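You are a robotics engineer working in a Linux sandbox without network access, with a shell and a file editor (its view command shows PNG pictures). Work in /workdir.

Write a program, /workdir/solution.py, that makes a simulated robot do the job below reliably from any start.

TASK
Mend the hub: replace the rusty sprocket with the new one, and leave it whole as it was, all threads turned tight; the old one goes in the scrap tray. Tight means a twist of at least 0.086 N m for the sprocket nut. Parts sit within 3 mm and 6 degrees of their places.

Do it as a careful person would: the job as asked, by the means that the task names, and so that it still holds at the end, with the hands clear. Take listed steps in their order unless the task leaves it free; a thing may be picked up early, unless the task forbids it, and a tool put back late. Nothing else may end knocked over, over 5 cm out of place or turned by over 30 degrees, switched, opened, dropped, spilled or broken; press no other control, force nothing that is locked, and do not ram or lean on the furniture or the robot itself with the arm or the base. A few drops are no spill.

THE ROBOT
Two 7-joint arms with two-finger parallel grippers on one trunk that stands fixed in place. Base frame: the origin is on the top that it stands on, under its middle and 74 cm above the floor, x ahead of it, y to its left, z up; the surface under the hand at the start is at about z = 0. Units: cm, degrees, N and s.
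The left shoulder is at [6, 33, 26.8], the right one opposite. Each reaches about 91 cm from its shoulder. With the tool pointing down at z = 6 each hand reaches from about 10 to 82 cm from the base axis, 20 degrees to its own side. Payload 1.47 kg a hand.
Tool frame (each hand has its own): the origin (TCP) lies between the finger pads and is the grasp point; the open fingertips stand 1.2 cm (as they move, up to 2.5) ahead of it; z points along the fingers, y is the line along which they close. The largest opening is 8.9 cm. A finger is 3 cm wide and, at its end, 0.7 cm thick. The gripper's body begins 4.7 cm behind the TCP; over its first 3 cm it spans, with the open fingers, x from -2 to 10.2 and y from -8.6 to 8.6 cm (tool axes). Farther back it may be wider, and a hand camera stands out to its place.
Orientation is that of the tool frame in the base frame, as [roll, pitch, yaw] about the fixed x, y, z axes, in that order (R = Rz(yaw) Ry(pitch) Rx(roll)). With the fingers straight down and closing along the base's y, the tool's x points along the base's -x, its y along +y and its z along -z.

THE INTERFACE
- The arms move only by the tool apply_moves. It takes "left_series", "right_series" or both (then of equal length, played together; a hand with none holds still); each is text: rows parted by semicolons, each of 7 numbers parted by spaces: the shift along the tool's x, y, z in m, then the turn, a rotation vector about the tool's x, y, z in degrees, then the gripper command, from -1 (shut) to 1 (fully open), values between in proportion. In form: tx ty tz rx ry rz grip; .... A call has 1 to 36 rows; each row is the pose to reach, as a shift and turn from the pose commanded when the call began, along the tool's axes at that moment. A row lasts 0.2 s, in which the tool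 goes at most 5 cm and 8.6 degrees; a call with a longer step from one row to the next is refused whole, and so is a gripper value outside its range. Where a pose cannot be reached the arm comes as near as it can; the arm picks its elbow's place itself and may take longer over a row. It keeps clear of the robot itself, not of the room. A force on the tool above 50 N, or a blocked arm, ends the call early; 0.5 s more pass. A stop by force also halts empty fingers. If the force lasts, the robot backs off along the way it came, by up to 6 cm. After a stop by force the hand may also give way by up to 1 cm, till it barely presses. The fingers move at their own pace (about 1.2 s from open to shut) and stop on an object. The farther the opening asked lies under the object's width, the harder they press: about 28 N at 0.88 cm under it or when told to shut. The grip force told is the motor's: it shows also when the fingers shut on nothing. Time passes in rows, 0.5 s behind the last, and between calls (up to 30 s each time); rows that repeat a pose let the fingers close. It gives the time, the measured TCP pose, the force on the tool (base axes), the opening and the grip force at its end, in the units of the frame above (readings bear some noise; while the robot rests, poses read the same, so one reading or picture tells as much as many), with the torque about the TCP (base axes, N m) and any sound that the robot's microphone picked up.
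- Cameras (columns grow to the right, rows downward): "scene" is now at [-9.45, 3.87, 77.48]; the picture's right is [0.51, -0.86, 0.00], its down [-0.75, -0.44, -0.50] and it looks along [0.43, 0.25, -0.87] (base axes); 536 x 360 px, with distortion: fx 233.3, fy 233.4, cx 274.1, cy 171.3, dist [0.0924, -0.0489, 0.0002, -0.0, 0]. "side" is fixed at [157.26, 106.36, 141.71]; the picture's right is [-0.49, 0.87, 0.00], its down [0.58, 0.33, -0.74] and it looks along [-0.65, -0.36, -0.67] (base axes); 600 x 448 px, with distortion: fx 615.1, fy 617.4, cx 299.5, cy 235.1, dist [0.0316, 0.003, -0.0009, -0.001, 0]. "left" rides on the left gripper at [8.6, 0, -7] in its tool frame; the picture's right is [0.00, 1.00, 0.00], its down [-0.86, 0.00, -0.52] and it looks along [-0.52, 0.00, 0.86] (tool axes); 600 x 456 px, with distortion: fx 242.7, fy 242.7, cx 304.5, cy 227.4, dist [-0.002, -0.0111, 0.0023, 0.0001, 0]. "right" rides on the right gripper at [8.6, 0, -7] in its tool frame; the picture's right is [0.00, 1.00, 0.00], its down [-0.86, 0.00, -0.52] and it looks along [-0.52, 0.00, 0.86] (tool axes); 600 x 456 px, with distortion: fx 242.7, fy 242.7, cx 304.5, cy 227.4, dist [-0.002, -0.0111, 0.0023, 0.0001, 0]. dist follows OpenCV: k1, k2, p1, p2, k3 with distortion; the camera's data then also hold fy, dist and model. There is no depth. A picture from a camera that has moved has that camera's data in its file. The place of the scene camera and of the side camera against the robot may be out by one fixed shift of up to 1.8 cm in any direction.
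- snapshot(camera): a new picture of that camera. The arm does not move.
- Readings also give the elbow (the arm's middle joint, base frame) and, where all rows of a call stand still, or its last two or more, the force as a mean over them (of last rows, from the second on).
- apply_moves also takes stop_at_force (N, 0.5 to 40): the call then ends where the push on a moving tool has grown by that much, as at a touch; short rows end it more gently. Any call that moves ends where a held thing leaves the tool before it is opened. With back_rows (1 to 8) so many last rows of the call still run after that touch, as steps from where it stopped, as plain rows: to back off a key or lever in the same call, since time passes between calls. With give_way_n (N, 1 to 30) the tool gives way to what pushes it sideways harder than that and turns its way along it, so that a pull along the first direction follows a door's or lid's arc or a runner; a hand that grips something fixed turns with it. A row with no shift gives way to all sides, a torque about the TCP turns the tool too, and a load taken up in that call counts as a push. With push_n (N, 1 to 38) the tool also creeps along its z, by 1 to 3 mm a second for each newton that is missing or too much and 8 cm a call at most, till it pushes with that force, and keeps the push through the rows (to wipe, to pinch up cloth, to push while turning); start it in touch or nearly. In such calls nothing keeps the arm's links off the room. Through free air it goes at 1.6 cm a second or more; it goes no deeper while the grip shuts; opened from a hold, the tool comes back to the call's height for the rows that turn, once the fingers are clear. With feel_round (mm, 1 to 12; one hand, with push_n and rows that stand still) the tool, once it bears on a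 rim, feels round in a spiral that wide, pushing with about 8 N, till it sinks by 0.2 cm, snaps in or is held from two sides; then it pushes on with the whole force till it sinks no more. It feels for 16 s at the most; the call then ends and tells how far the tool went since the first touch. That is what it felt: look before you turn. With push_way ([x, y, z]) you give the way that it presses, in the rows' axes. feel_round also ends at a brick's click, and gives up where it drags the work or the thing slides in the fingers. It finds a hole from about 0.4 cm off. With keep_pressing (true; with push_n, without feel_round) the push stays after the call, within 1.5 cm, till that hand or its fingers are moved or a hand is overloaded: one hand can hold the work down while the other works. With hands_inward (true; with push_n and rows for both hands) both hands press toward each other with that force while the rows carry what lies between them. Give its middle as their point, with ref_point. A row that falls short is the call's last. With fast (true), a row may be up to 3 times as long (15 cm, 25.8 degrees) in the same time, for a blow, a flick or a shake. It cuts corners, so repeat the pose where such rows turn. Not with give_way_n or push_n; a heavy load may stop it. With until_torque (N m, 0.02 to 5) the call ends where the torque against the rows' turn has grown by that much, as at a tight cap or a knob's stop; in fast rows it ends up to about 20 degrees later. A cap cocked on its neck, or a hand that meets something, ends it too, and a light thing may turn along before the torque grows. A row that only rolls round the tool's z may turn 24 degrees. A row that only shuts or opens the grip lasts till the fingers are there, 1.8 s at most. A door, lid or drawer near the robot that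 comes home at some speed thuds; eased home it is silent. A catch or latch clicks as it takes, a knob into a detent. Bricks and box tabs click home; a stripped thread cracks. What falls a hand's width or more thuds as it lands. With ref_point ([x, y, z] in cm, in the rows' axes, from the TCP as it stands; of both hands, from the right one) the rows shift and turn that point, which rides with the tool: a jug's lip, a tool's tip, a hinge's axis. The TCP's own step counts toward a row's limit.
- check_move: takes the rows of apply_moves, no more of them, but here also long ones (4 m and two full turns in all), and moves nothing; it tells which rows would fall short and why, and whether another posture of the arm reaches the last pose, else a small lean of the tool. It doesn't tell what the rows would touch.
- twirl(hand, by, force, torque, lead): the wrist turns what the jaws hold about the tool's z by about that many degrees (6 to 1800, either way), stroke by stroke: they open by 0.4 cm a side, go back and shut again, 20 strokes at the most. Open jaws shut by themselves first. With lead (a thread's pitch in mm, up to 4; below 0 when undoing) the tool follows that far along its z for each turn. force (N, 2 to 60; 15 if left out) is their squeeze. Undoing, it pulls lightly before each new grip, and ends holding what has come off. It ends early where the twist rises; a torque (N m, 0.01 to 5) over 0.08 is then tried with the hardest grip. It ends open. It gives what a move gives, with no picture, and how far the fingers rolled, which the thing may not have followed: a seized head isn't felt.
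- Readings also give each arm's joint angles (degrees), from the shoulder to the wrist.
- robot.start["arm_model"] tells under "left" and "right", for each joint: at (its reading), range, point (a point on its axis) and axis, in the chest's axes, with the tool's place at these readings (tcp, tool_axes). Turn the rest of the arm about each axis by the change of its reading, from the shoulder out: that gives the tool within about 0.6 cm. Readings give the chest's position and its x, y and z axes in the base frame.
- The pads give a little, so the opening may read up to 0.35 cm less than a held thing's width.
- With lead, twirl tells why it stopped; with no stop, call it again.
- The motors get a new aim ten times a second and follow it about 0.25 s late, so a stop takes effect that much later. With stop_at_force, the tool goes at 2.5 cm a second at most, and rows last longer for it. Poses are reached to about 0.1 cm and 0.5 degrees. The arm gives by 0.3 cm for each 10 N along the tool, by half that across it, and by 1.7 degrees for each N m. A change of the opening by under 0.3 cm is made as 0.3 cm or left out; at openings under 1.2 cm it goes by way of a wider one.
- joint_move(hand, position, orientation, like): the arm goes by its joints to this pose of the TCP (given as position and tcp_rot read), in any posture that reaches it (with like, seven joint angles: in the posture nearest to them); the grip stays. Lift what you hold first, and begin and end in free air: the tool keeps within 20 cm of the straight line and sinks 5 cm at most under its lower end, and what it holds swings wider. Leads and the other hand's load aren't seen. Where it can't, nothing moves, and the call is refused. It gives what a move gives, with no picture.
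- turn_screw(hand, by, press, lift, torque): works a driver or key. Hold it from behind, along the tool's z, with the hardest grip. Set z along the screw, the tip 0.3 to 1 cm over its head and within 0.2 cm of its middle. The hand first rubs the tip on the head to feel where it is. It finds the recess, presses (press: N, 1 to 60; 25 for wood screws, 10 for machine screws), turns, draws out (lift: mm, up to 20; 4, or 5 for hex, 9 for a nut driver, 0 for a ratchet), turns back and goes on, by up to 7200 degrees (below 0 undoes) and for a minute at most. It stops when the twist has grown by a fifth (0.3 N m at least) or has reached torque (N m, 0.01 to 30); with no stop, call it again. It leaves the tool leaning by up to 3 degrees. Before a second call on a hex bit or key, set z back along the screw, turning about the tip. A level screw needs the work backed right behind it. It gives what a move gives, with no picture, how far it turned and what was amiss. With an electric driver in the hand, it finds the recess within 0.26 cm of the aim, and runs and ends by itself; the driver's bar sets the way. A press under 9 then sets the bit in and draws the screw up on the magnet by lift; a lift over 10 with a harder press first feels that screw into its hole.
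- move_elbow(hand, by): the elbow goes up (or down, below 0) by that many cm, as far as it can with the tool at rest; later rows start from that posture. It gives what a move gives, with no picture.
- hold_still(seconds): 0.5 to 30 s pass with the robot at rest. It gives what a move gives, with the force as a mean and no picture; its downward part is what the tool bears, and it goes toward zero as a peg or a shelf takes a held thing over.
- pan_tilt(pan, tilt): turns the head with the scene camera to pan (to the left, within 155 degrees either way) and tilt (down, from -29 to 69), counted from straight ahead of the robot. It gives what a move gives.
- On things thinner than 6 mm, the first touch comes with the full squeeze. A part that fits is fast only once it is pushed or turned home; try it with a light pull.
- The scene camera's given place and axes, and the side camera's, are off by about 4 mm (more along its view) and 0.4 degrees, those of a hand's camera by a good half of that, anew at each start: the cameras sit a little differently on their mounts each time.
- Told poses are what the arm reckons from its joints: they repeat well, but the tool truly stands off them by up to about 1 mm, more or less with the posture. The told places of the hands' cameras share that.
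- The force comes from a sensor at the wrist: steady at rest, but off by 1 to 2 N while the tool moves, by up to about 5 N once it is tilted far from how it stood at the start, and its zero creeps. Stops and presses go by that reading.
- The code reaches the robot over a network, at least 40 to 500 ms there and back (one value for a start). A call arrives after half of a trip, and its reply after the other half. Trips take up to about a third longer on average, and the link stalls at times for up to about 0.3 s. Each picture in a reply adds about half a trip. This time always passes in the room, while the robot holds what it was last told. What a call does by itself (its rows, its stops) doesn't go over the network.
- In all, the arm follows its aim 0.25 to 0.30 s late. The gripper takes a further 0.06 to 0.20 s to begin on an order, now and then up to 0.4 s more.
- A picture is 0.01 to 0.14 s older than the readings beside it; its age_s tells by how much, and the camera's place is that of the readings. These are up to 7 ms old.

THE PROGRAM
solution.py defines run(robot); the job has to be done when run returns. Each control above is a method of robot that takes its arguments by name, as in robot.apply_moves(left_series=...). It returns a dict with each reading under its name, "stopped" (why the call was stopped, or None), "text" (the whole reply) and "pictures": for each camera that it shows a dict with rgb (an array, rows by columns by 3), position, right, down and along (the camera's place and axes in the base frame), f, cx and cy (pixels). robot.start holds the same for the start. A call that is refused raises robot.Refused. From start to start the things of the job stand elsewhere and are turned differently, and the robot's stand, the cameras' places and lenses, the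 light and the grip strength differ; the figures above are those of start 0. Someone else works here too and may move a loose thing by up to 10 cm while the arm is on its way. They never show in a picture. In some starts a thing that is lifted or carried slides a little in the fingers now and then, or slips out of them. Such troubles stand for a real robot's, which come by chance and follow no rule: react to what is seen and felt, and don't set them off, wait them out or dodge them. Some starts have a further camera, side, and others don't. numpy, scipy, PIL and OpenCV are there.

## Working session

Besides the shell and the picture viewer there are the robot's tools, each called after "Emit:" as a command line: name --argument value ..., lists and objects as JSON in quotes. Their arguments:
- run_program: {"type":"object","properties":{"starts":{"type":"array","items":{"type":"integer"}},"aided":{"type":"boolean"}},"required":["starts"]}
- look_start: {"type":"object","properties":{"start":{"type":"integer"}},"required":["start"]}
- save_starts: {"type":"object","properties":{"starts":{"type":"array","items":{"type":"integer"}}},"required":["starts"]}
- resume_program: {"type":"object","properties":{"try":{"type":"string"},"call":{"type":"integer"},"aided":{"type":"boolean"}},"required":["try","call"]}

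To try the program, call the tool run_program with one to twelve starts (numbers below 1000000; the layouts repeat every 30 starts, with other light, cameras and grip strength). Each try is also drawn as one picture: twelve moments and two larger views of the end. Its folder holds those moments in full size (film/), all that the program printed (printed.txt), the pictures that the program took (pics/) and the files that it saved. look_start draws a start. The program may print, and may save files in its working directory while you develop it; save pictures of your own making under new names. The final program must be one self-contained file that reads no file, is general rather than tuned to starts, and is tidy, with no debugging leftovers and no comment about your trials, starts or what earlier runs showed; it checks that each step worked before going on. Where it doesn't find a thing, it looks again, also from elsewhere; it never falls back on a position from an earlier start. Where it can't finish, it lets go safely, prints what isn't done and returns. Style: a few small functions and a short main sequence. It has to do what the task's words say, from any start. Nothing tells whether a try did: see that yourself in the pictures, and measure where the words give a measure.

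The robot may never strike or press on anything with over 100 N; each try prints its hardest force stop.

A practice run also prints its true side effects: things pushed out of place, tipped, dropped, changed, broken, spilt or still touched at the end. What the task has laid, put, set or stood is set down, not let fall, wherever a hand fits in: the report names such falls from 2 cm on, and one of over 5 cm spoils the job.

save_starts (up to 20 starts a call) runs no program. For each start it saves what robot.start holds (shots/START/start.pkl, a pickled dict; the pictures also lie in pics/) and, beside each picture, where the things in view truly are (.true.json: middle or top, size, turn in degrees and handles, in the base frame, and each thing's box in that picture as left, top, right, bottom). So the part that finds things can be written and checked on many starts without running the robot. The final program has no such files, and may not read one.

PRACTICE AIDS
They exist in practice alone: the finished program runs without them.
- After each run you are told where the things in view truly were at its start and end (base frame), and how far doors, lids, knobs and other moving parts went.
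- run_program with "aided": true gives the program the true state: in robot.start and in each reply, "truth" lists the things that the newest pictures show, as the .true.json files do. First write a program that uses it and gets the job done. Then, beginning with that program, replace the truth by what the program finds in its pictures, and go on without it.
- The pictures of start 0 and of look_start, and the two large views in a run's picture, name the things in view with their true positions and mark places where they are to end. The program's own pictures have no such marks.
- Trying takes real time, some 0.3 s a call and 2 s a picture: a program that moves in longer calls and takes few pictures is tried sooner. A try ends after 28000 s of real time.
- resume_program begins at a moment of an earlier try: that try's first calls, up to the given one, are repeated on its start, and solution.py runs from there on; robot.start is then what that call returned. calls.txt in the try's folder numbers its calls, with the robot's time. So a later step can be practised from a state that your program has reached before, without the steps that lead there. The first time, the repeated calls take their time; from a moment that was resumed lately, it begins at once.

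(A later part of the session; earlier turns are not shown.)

View /workdir/pics/m0.png

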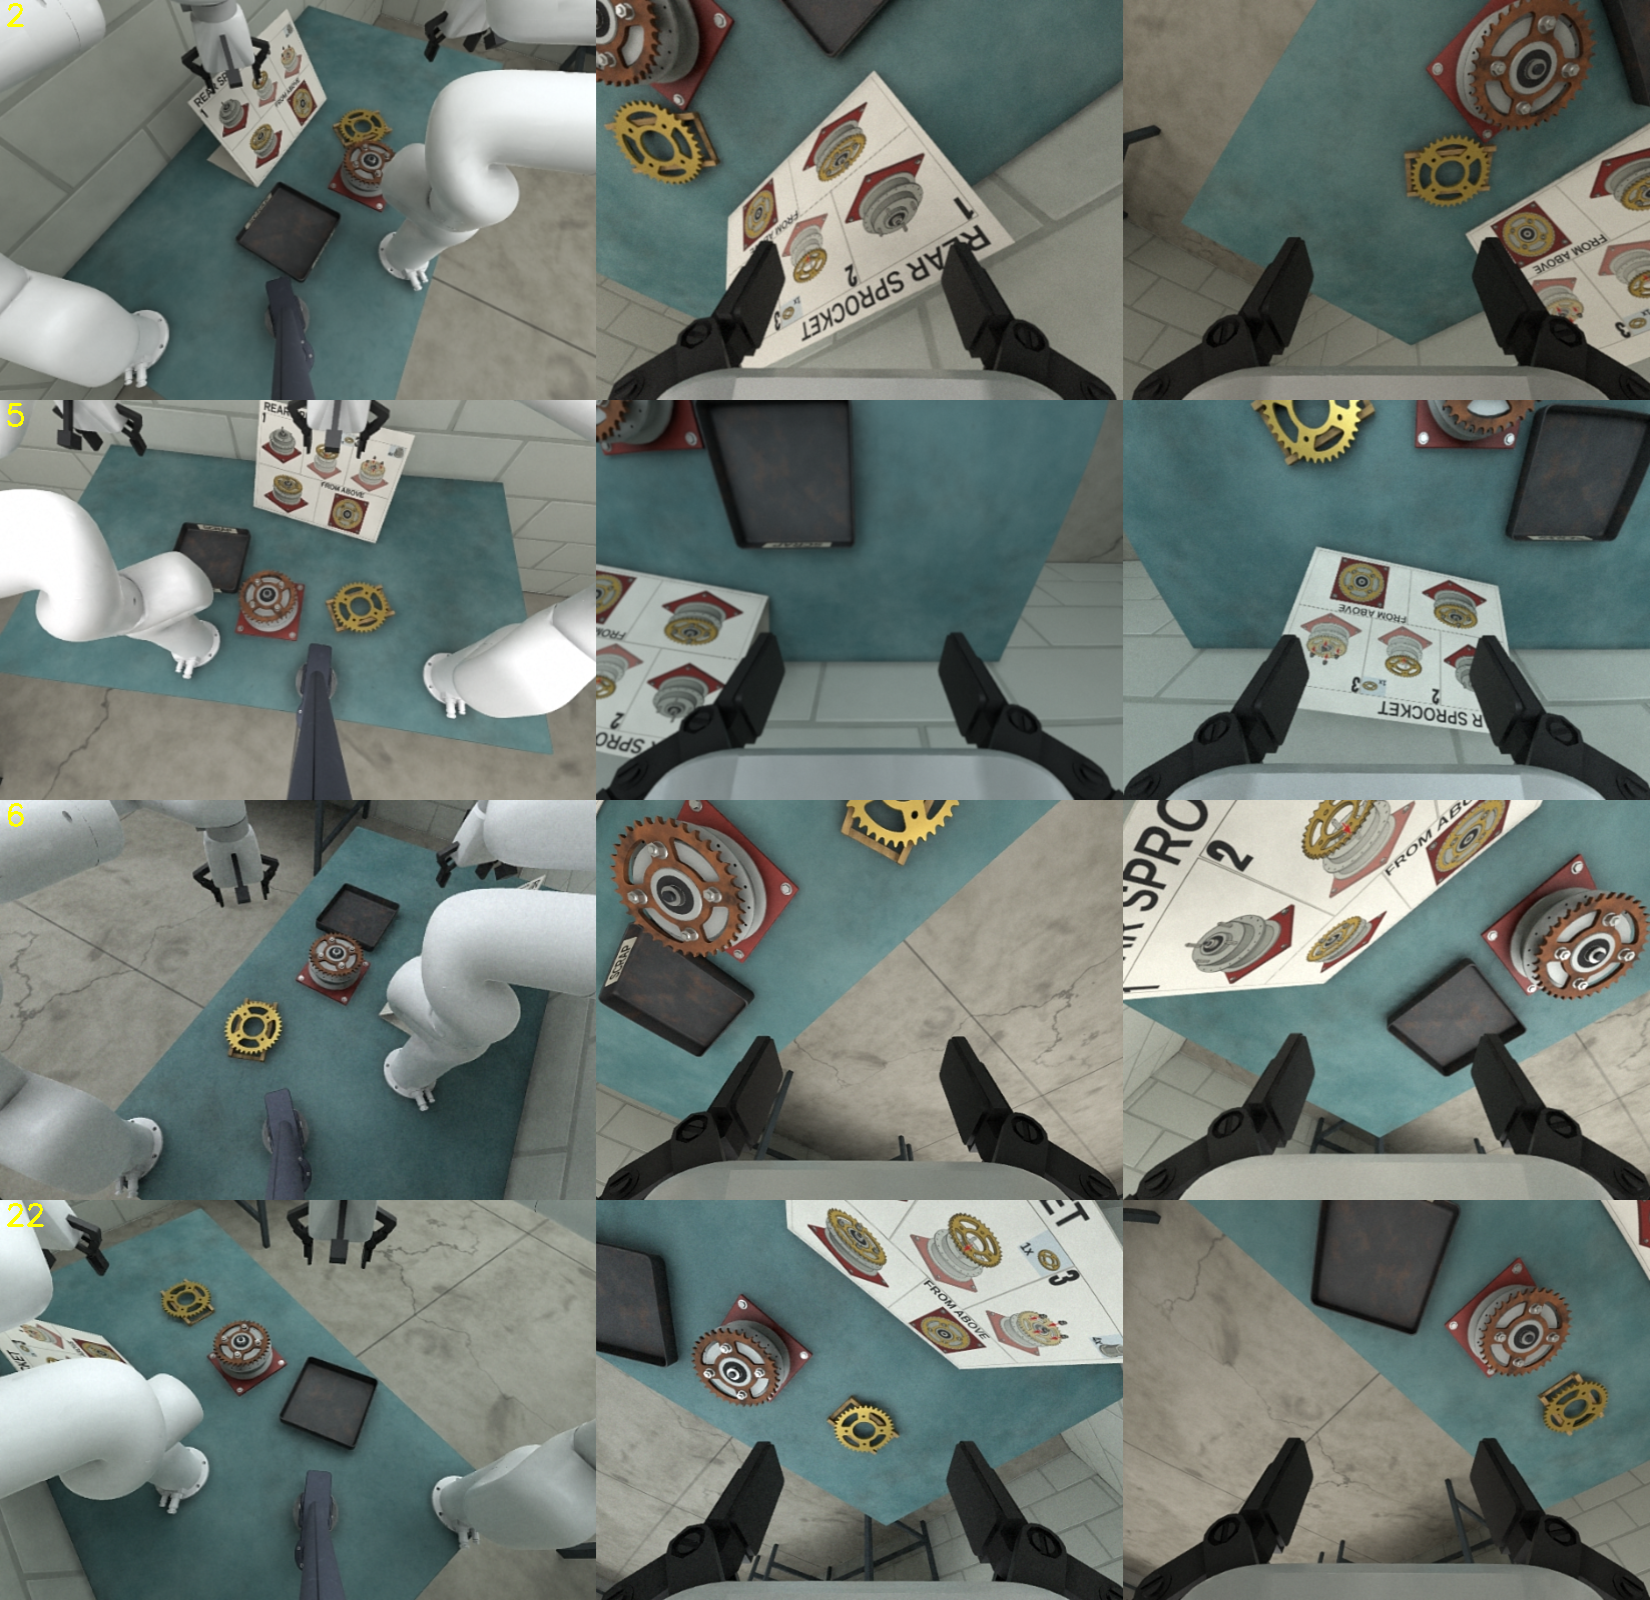

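View /workdir/pics/m1.png

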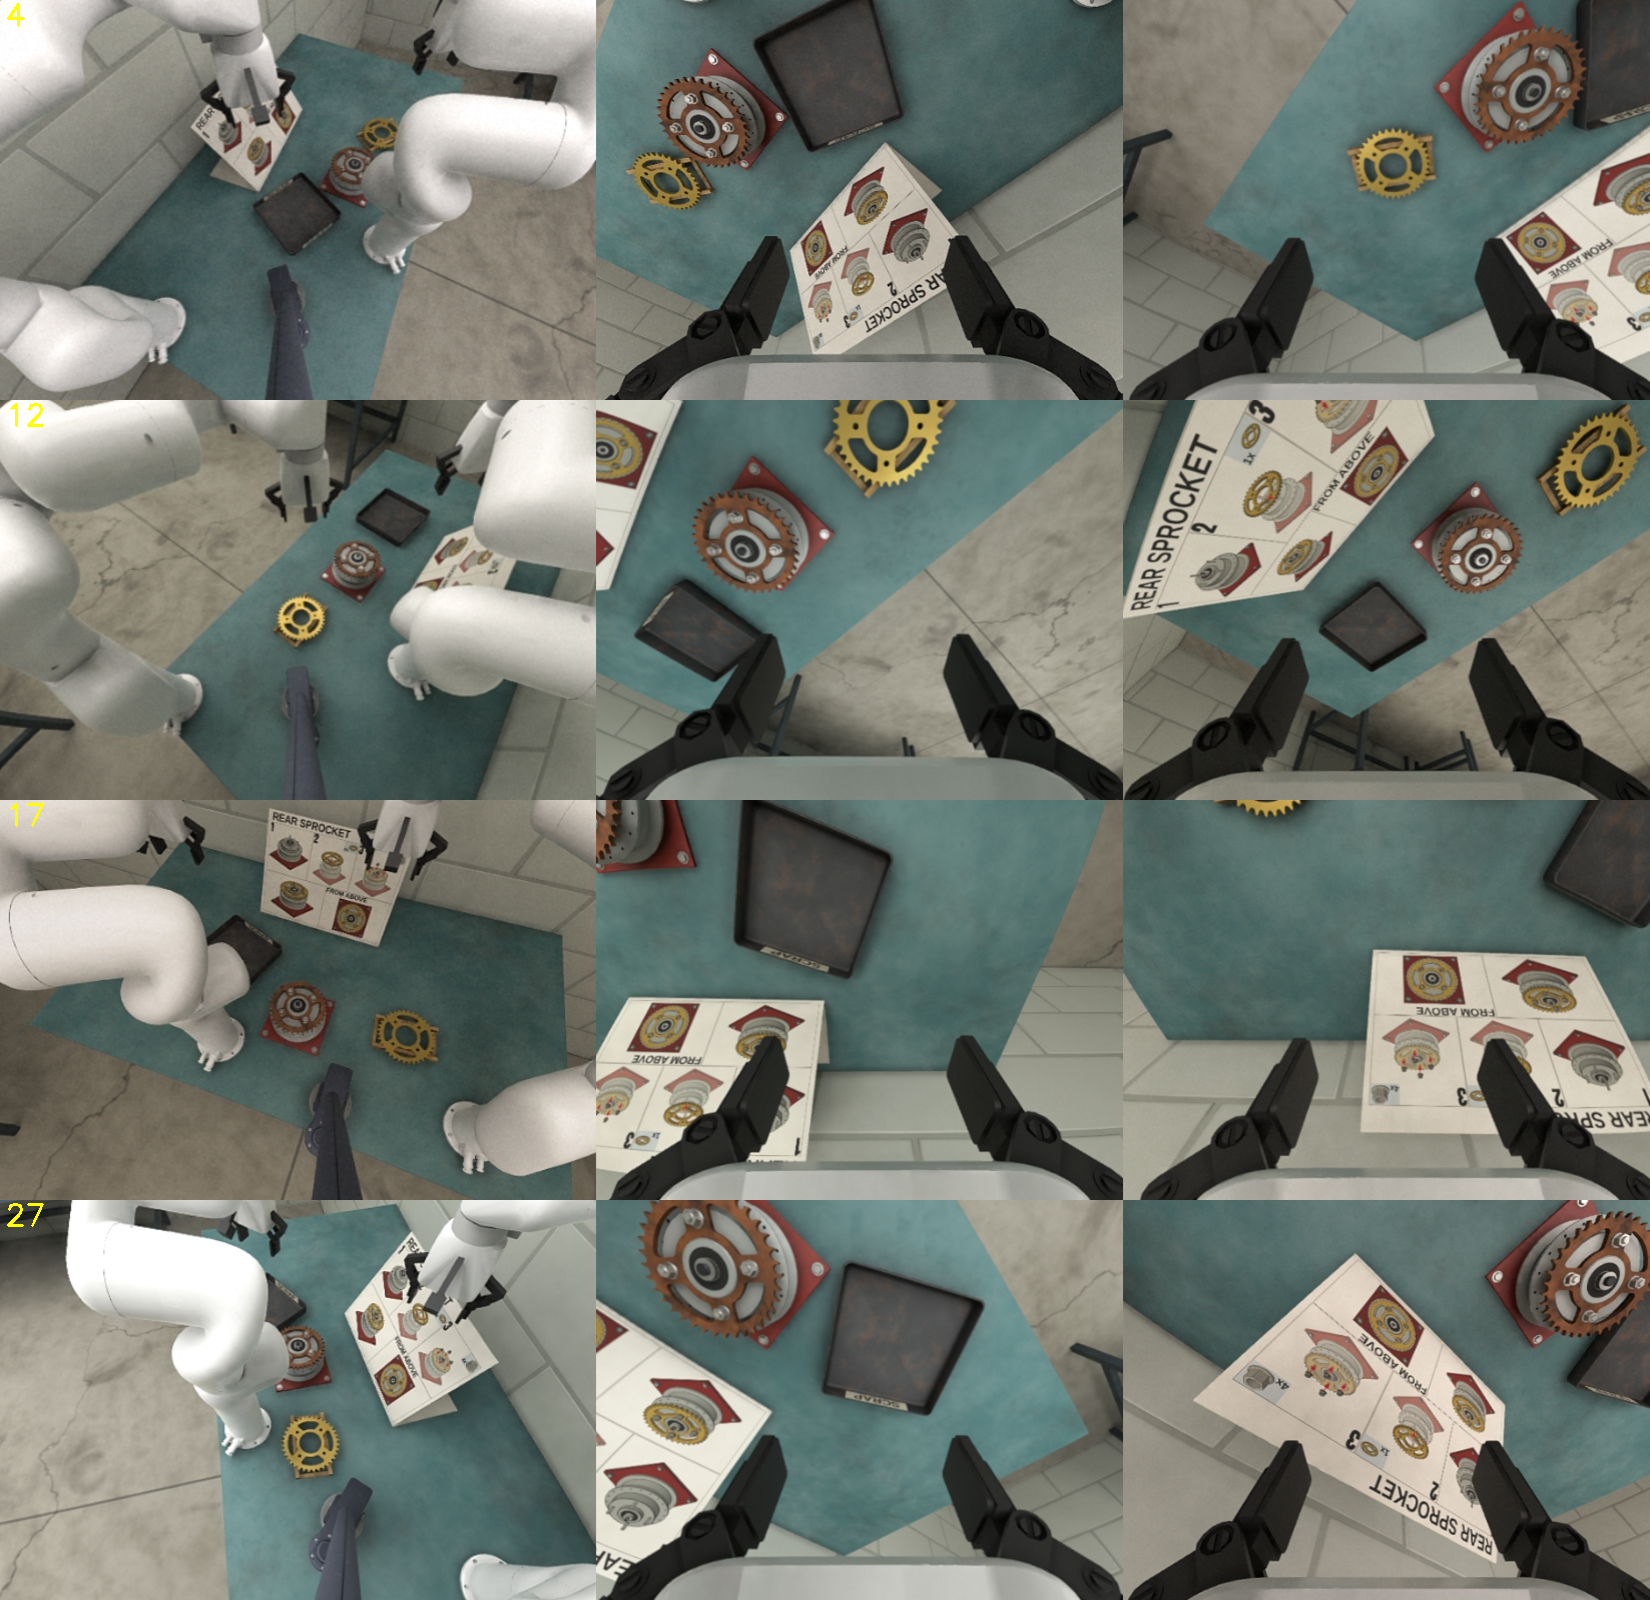

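```bash
cd /workdir; cat > base.py <<'E'
import numpy as np, cv2, pickle
from scipy.spatial.transform import Rotation as Rot

def down(yaw, lean=0.0):
    """Tool axes, fingers down; yaw 0: tool x along base -x.  lean: about the tool's y"""
    return Rot.from_euler('z', yaw, degrees=True).as_matrix() @ np.diag([-1., 1, -1]) @ Rot.from_euler('y', lean, degrees=True).as_matrix()

class Arm:
    def __init__(s, robot, side):
        s.robot, s.side = robot, side
        s.r = robot.start
        s.grip = 1.0
        s.sync()
    def sync(s):
        s.p, s.R = s.pos.copy(), s.rot.copy()
    @property
    def pos(s): return np.array(s.r[s.side + '_position'], float)
    @property
    def rot(s): return Rot.from_euler('xyz', s.r[s.side + '_tcp_rot'], degrees=True).as_matrix()
    @property
    def gap(s): return s.r[s.side + '_finger_gap']
    def rows(s, poses):
        out = []
        for p, R, g in poses:
            t = s.R.T @ (p - s.p) / 100
            v = Rot.from_matrix(s.R.T @ R).as_rotvec(degrees=True)
            out.append('%.5f %.5f %.5f %.3f %.3f %.3f %.4f' % (*t, *v, g))
        return '; '.join(out)
    def play(s, poses, **kw):
        s.r = s.robot.apply_moves(**{s.side + '_series': s.rows(poses)}, **kw)
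        s.p, s.R, s.grip = poses[-1]
        if s.r['stopped'] or 'push_n' in kw:
            s.sync()
        return s.r
    def move(s, p=None, R=None, grip=None, step=4.0, turn=8.0, hold=0, **kw):
        p = s.p if p is None else np.array(p, float)
        R = s.R if R is None else R
        g = s.grip if grip is None else grip
        v = Rot.from_matrix(s.R.T @ R).as_rotvec()
        n = int(max(1, np.ceil(np.linalg.norm(p - s.p) / step), np.ceil(np.degrees(np.linalg.norm(v)) / turn)))
        poses = [(s.p + (p - s.p) * k / n, s.R @ Rot.from_rotvec(v * k / n).as_matrix(), g) for k in range(1, n + 1)]
        poses += [poses[-1]] * hold
        for i in range(0, len(poses), 20):
            r = s.play(poses[i:i + 20], **kw)
            if r['stopped']: break
        return r
    def snap(s):
        return s.robot.snapshot(camera=s.side)['pictures'][s.side]

def grip_for(gap): return float(np.clip(gap / 8.88 * 2 - 1, -1, 1))

def look_pose(target, dist, yaw, lean):
    """TCP pose such that the camera looks at target from dist"""
    R = down(yaw, lean)
    along = R @ np.array([-0.5176, 0, 0.8556])
    cam = np.array(target, float) - along * dist
    return cam - R @ np.array([8.6, 0, -7]), R
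E
cat > ex1.py <<'E'
def run(robot):
    T = robot.start.get('truth'); print(T)
    L = Arm(robot, 'left'); Rr = Arm(robot, 'right')
    r = Rr.move([30, -20, 38]); print(r.keys(), r['text'], list(r['pictures']))
    pics = []
    def shot(name):
        p = L.snap(); p['name'] = name; p['tcp'] = L.pos; p['R'] = L.rot; pics.append(p)
        print(name, L.pos, L.p, L.r['left_joint angles'], L.r['stopped'])
    L.move([30.8, 32.8, 26], down(0)); shot('a')
    L.move([35.8, 32.8, 15], down(0)); shot('b')
    L.move([35.8, 32.8, 20], down(0))
    L.move(*look_pose([30.8, 32.8, 9.5], 18, 0, 31)); shot('c')
    L.move(*look_pose([30.8, 32.8, 9.5], 15, 0, 31)); shot('d')
    L.move([30.8, 32.8, 22], down(0))
    L.move([30.8, 32.8, 22], down(-60))
    L.move([30.8, 32.8, 15], down(-60, -20)); shot('e')
    L.move([30.8, 32.8, 22], down(-60))
    L.move([17.6, 13.2, 22], down(-60)); shot('f')
    L.move(*look_pose([17.6, 13.2, 2.3], 17, -60, 31)); shot('g')
    L.move([17.6, 13.2, 22], down(-60))
    L.move([17.6, 13.2, 8], down(-100, -15)); shot('h')
    L.move([17.6, 13.2, 25], down(-60))
    L.move([46, 20, 28], down(-39, -10)); shot('i')
    L.move([44, 21, 22], down(-39, -30)); shot('j')
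    pickle.dump(pics, open('ex1.pkl', 'wb'))
E
cat base.py ex1.py > solution.py
```

```text
(no output)
```

Emit:
run_program --starts '[0]' --aided true

```text
start 0: the program ran to its end; ended at 34 s after 27 calls; force stops 0; side effects: none; picture: runs/003_start0/film.png
truly, at the start (base frame, cm): new sprocket middle [17.6, 13.2, 2.0], turned -136.0 degrees; sprocket nut middle [30.8, 28.3, 10.0], turned -135.0 degrees; sprocket nut middle [35.3, 32.8, 10.0], turned -135.0 degrees; sprocket nut middle [30.8, 37.3, 10.0], turned -135.0 degrees; sprocket nut middle [26.3, 32.8, 10.0], turned -135.0 degrees; rusty sprocket middle [30.8, 32.8, 9.2], turned -135.0 degrees; scrap top [47.9, 53.2, 0.4], turned -134.0 degrees; scrap tray middle [47.9, 53.2, 1.8], turned -134.0 degrees; sprocket rest middle [17.6, 13.2, 0.8], turned -136.0 degrees; leaflet middle [60.7, 9.4, 13.3], turned -129.0 degrees
truly, at the end (base frame, cm): new sprocket middle [17.6, 13.2, 2.0], turned -136.0 degrees; sprocket nut middle [30.8, 28.3, 10.0], turned -135.0 degrees; sprocket nut middle [35.3, 32.8, 10.0], turned -135.0 degrees; rusty sprocket middle [30.8, 32.8, 9.2], turned -135.0 degrees; scrap top [47.9, 53.2, 0.4], turned -134.0 degrees; leaflet middle [60.7, 9.4, 13.3], turned -129.0 degrees; sprocket rest middle [17.6, 13.2, 0.8], turned -136.0 degrees; scrap tray middle [47.9, 53.2, 1.8], turned -134.0 degrees
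.0, 'tilt': 0, 'foot_top_z': [0.0, 3.5]}, {'name': 'sprocket rest', 'centre': [17.6, 13.2, 0.8], 'size': [17.0, 9.4, 1.6], 'yaw': -136.0, 'tilt': 0, 'foot_top_z': [0.0, 1.6]}, {'name': 'leaflet', 'centre': [60.7, 9.4, 13.3], 'size': [42.0, 19.3, 26.5], 'yaw': -129.0, 'tilt': 0, 'foot_top_z': [0.0, 26.5]}]
dict_keys(['stopped', 'text', 't', 'left_position', 'left_tcp_rot', 'left_contact_force', 'left_moment', 'left_finger_gap', 'left_grip_force', 'left_joint angles', 'left_elbow', 'right_position', 'right_tcp_rot', 'right_contact_force', 'right_moment', 'right_finger_gap', 'right_grip_force', 'right_joint angles', 'right_elbow', "right joints allow a turn about the tool's z of", 'chest position', 'chest axes', 'head pan, tilt', 'truth', 'pictures']) t: 2.0
left_position: [36.92, 52.39, 31.18]
left_tcp_rot: [-180.0, 0.0, -180.0]
left_contact_force: [0.1, -0.1, 0.1]
left_moment: [0.02, 0.02, 0.01]
left_finger_gap: 8.88
left_grip_force: 0.0
left_joint angles: [-43.9, -22.6, 9.7, 125.0, 3.8, 77.3, 144.3]
left_elbow: [2.01, 27.9, 55.79]
right_position: [29.99, -20.04, 38.01]
right_tcp_rot: [179.9, 0.0, 180.0]
right_contact_force: [0.3, 0.1, -0.1]
right_moment: [-0.01, 0.05, 0.01]
right_finger_gap: 8.88
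right_grip_force: 0.0
right_joint angles: [40.1, -38.9, -7.3, 125.1, -4.5, 93.5, -145.9]
right_elbow: [-4.48, -42.68, 52.9]
right joints allow a turn about the tool's z of: [360.0, -120.0]
chest position: [-0.0, 0.01, 26.81]
chest axes: [[1.0, -0.0001, 0.0], [0.0001, 1.0, 0.0], [0.0, 0.0, 1.0]]
head pan, tilt: [30.6, 60.1] []
a [30.86 32.88 26.07] [30.8 32.8 26. ] [-31.4, -51.8, 22.9, 148.8, 18.0, 81.2, 160.4] None
b [35.83 32.79 15.06] [35.8 32.8 15. ] [-34.3, -33.8, 34.5, 156.0, 22.6, 55.2, 162.1] None
c [34.58 32.86 17.07] [34.51231434 32.8        17.07007035] [-51.3, -7.7, 50.1, 131.6, 4.5, 84.5, 175.4] None
d [34.53 32.79 14.05] [34.52132399 32.8        14.0701422 ] [-69.6, -6.1, 68.9, 134.1, 4.7, 79.3, 175.6] None
e [30.8  32.74 14.96] [30.8 32.8 15. ] [-24.8, -49.4, 11.0, 170.8, 33.4, 58.3, 84.5] None
f [17.59 13.15 21.95] [17.6 13.2 22. ] [-5.3, -77.6, 43.3, 153.9, 42.0, 96.7, 132.4] None
g [19.52  9.95  8.84] [19.45765878  9.98244061  8.8700943 ] [-34.0, -54.8, 88.5, 137.3, 41.8, 88.7, 139.1] None
h [17.57 13.21 10.17] [17.6 13.2  8. ] [37.8, -54.3, 23.4, 180.0, 37.9, 48.6, 114.9] None
i [45.38 22.32 30.31] [46. 20. 28.] [-7.7, -21.6, 18.9, 126.9, 9.6, 65.9, 154.3] None
j [43.17 23.31 24.34] [44. 21. 22.] [1.5, -36.4, 10.3, 155.9, 25.9, 35.1, 140.0] None
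```

```bash
cd /workdir; ls runs/003_start0 runs/003_start0/*/; cat runs/003_start0/calls.txt | cut -c1-200 | head -30; python3 -c "
import pickle,cv2,numpy as np
P=pickle.load(open('runs/003_start0/ex1.pkl','rb'))
for p in P: cv2.imwrite('pics/ex_%s.png'%p['name'],cv2.resize(p['rgb'][...,::-1],None,fx=2,fy=2,interpolation=cv2.INTER_CUBIC))
I={p['name']:p['rgb'] for p in P}
cv2.imwrite('pics/m0.png',np.vstack([np.hstack([I[k] for k in 'abc']),np.hstack([I[k] for k in 'fij'])])[...,::-1])
"
```

```text
runs/003_start0:
calls.txt
ex1.pkl
film
film.png
pics
printed.txt
solution.py

runs/003_start0/film/:
00_0s.png
01_7s.png
02_7s.png
03_12s.png
04_12s.png
05_17s.png
06_17s.png
07_23s.png
08_23s.png
09_30s.png
10_30s.png
11_34s.png

runs/003_start0/pics/:
000_left.json
000_left.png
000_right.json
000_right.png
000_scene.json
000_scene.png
000_side.json
000_side.png
003_left.json
003_left.png
006_left.json
006_left.png
009_left.json
009_left.png
012_left.json
012_left.png
017_left.json
017_left.png
020_left.json
020_left.png
023_left.json
023_left.png
026_left.json
026_left.png
030_left.json
030_left.png
032_left.json
032_left.png
1 2.0 s apply_moves
2 4.8 s apply_moves
3 5.0 s snapshot
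4 6.6 s apply_moves
5 6.9 s snapshot
6 8.9 s apply_moves
7 10.5 s apply_moves
8 10.7 s snapshot
9 11.8 s apply_moves
10 12.0 s snapshot
11 13.7 s apply_moves
12 16.0 s apply_moves
13 17.4 s apply_moves
14 17.6 s snapshot
15 19.1 s apply_moves
16 21.1 s apply_moves
17 21.3 s snapshot
18 23.0 s apply_moves
19 23.2 s snapshot
20 24.9 s apply_moves
21 27.4 s apply_moves
22 27.7 s snapshot
23 29.8 s apply_moves
24 32.2 s apply_moves
25 32.4 s snapshot
26 33.9 s apply_moves
27 34.1 s snapshot
```

View /workdir/pics/m0.png

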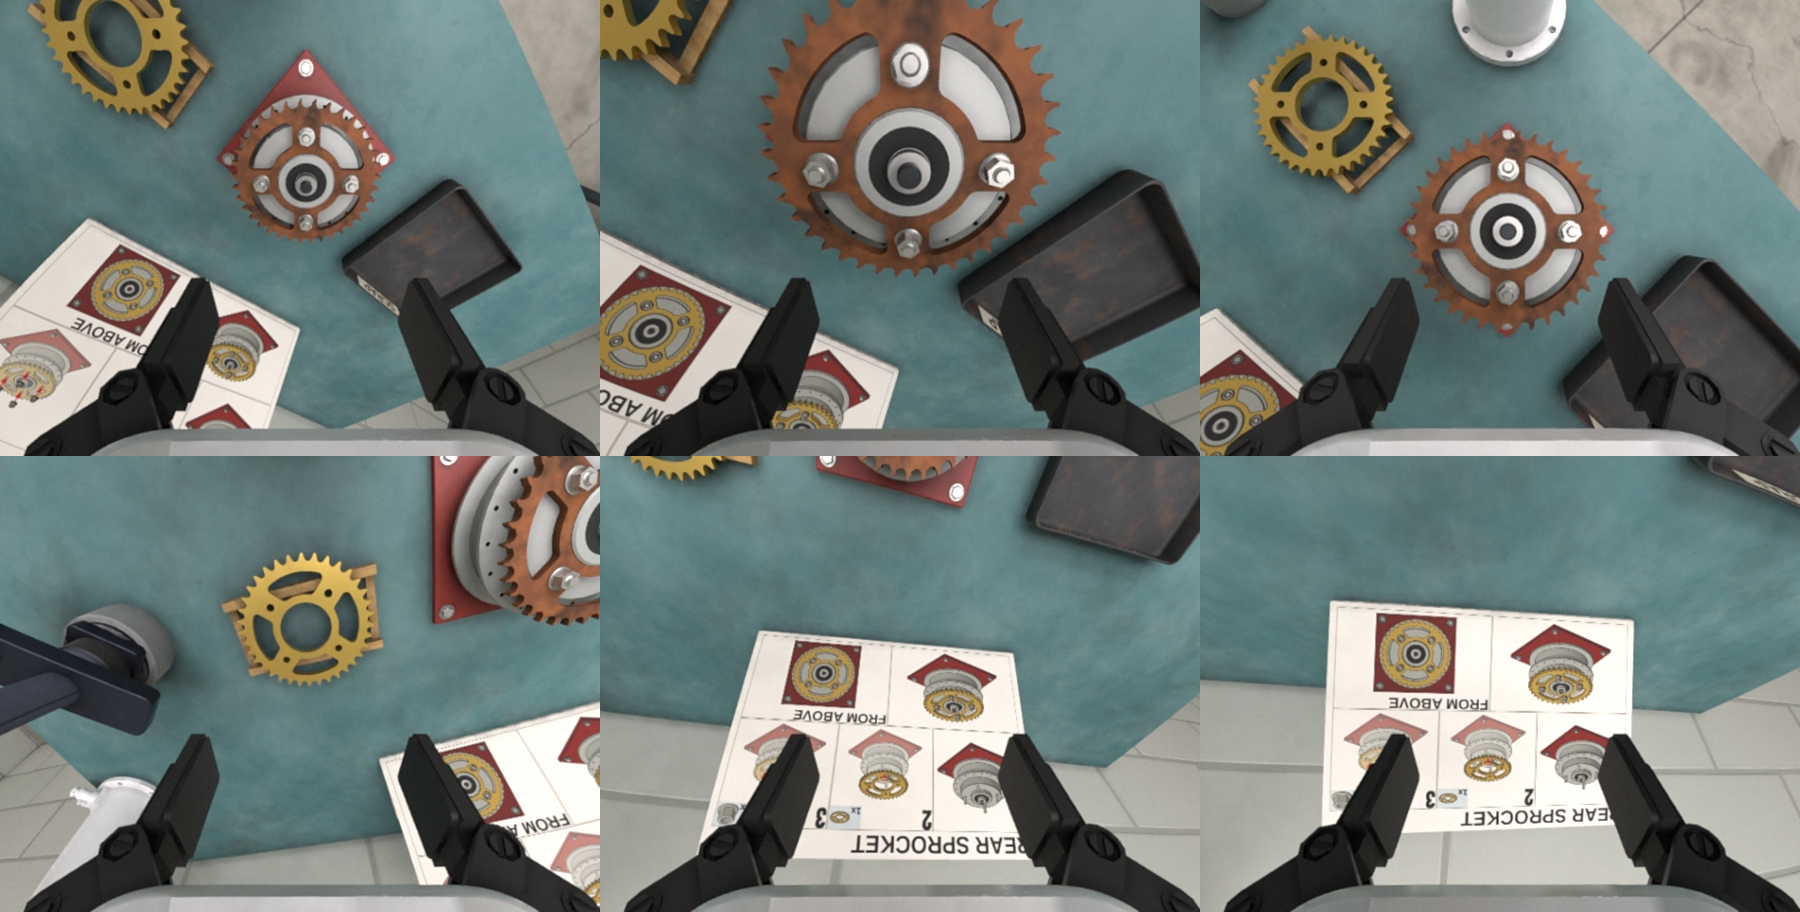

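View /workdir/pics/ex_d.png

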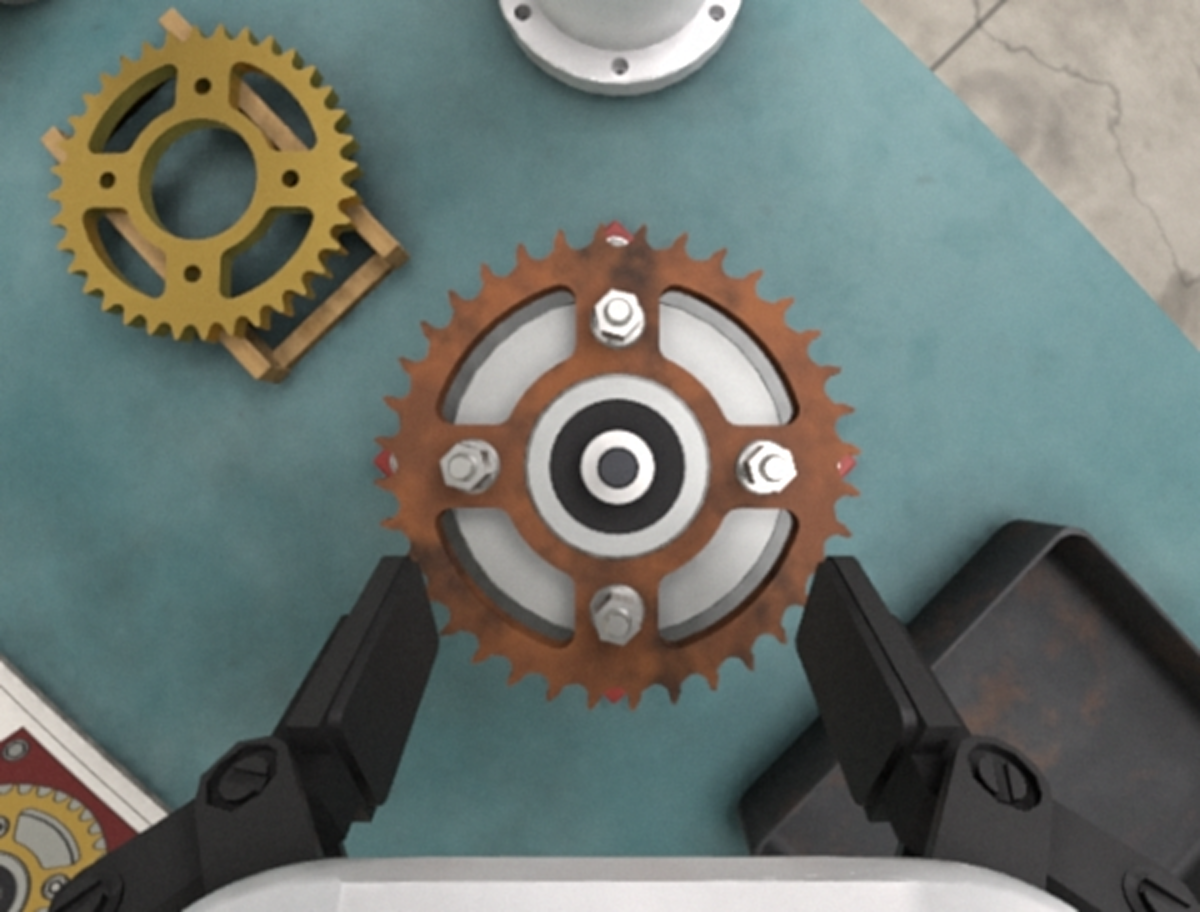

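View /workdir/pics/ex_e.png

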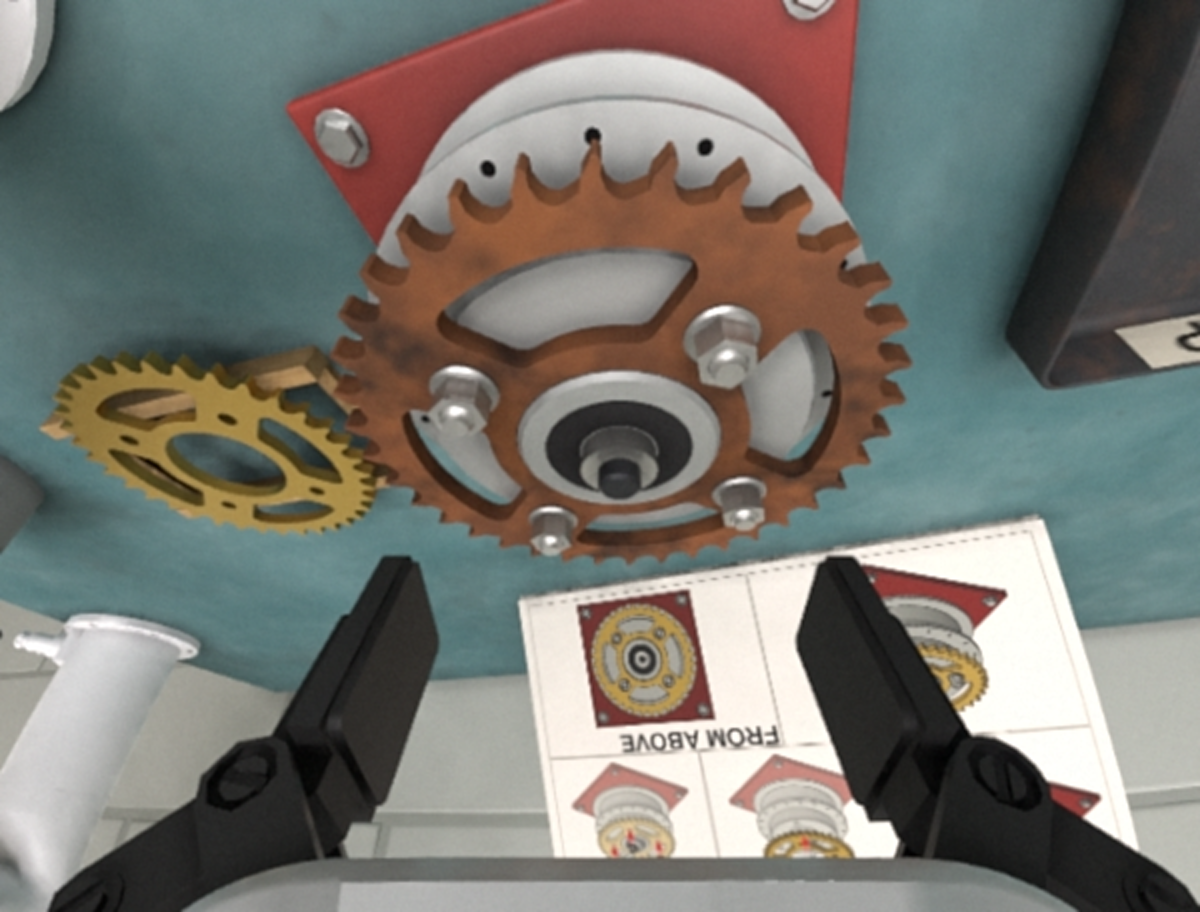

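View /workdir/pics/ex_g.png

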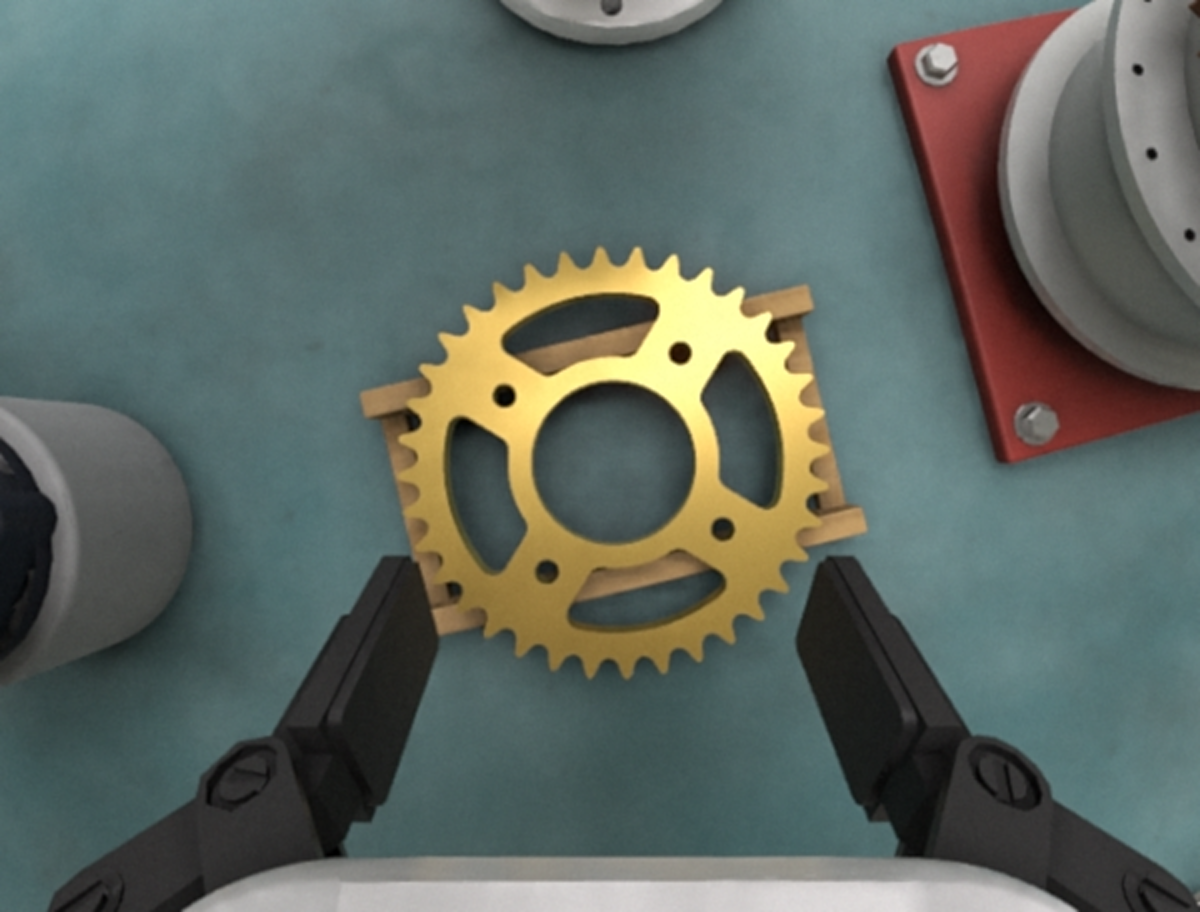

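```bash
cd /workdir; cat > vis.py <<'E'
import numpy as np, cv2
def project(pic, P):
    d = np.asarray(P, float) - pic['position']
    z = d @ pic['along']; x = d @ pic['right'] / z; y = d @ pic['down'] / z
    k1,k2,p1,p2,k3 = pic['dist']; r2 = x*x+y*y
    g = 1+r2*(k1+r2*(k2+r2*k3))
    return np.stack([pic['cx']+pic['f']*(x*g+2*p1*x*y+p2*(r2+2*x*x)), pic['cy']+pic['fy']*(y*g+p1*(r2+2*y*y)+2*p2*x*y)],-1)
def ray(pic, uv):
    K = np.array([[pic['f'],0,pic['cx']],[0,pic['fy'],pic['cy']],[0,0,1]])
    x,y = cv2.undistortPoints(np.array([[uv]],float),K,np.array(pic['dist'],float))[0,0]
    d = pic['along']+x*pic['right']+y*pic['down']; return d/np.linalg.norm(d)
def onz(pic,uv,z):
    d=ray(pic,uv); return pic['position']+d*(z-pic['position'][2])/d[2]
def tri(obs):
    A=np.zeros((3,3));b=np.zeros(3)
    for p,uv in obs:
        d=ray(p,uv);M=np.eye(3)-np.outer(d,d);A+=M;b+=M@p['position']
    return np.linalg.solve(A,b)
def ortho(pic,c,z,half,ppc,yaw=0):
    n=int(2*half*ppc)+1; t=(np.arange(n)-(n-1)/2)/ppc
    X,Y=np.meshgrid(t,-t); a=np.radians(yaw)
    P=np.stack([c[0]+X*np.cos(a)-Y*np.sin(a),c[1]+X*np.sin(a)+Y*np.cos(a),np.full_like(X,z)],-1)
    uv=project(pic,P).astype(np.float32)
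    return cv2.remap(pic['rgb'],uv[...,0],uv[...,1],cv2.INTER_CUBIC)
def grid(im,ppc,step=1):
    im=im.copy();n=im.shape[0];m=(n-1)//2
    for k in range(-30,31):
        q=int(round(m+k*step*ppc))
        if 0<=q<n:
            im[q,::4]=(0,255,0) if k else (255,0,0); im[::4,q]=(0,255,0) if k else (255,0,0)
    return im
def save(name,im): cv2.imwrite(name,np.ascontiguousarray(im[...,::-1]))
E
python3 -c "
import pickle,cv2,numpy as np
from vis import *
P={p['name']:p for p in pickle.load(open('runs/003_start0/ex1.pkl','rb'))}
a=grid(ortho(P['d'],(30.8,32.8),9.5,8,50),50); b=grid(ortho(P['g'],(17.6,13.2),2.3,8,50,-136),50)
save('pics/m0.png',np.hstack([a,b]))
d=pickle.load(open('shots/6/start.pkl','rb'))['pictures']['right']['rgb']
e=pickle.load(open('shots/27/start.pkl','rb'))['pictures']['right']['rgb']
f=pickle.load(open('shots/2/start.pkl','rb'))['pictures']['left']['rgb']
z=lambda im:cv2.resize(im,(600,600),interpolation=cv2.INTER_CUBIC)
save('pics/m1.png',np.hstack([z(f[160:290,265:395][::-1,::-1]),z(e[130:260,120:300][::-1,::-1]),z(d[90:230,60:200][::-1,::-1])]))
"
```

```text
(no output)
```

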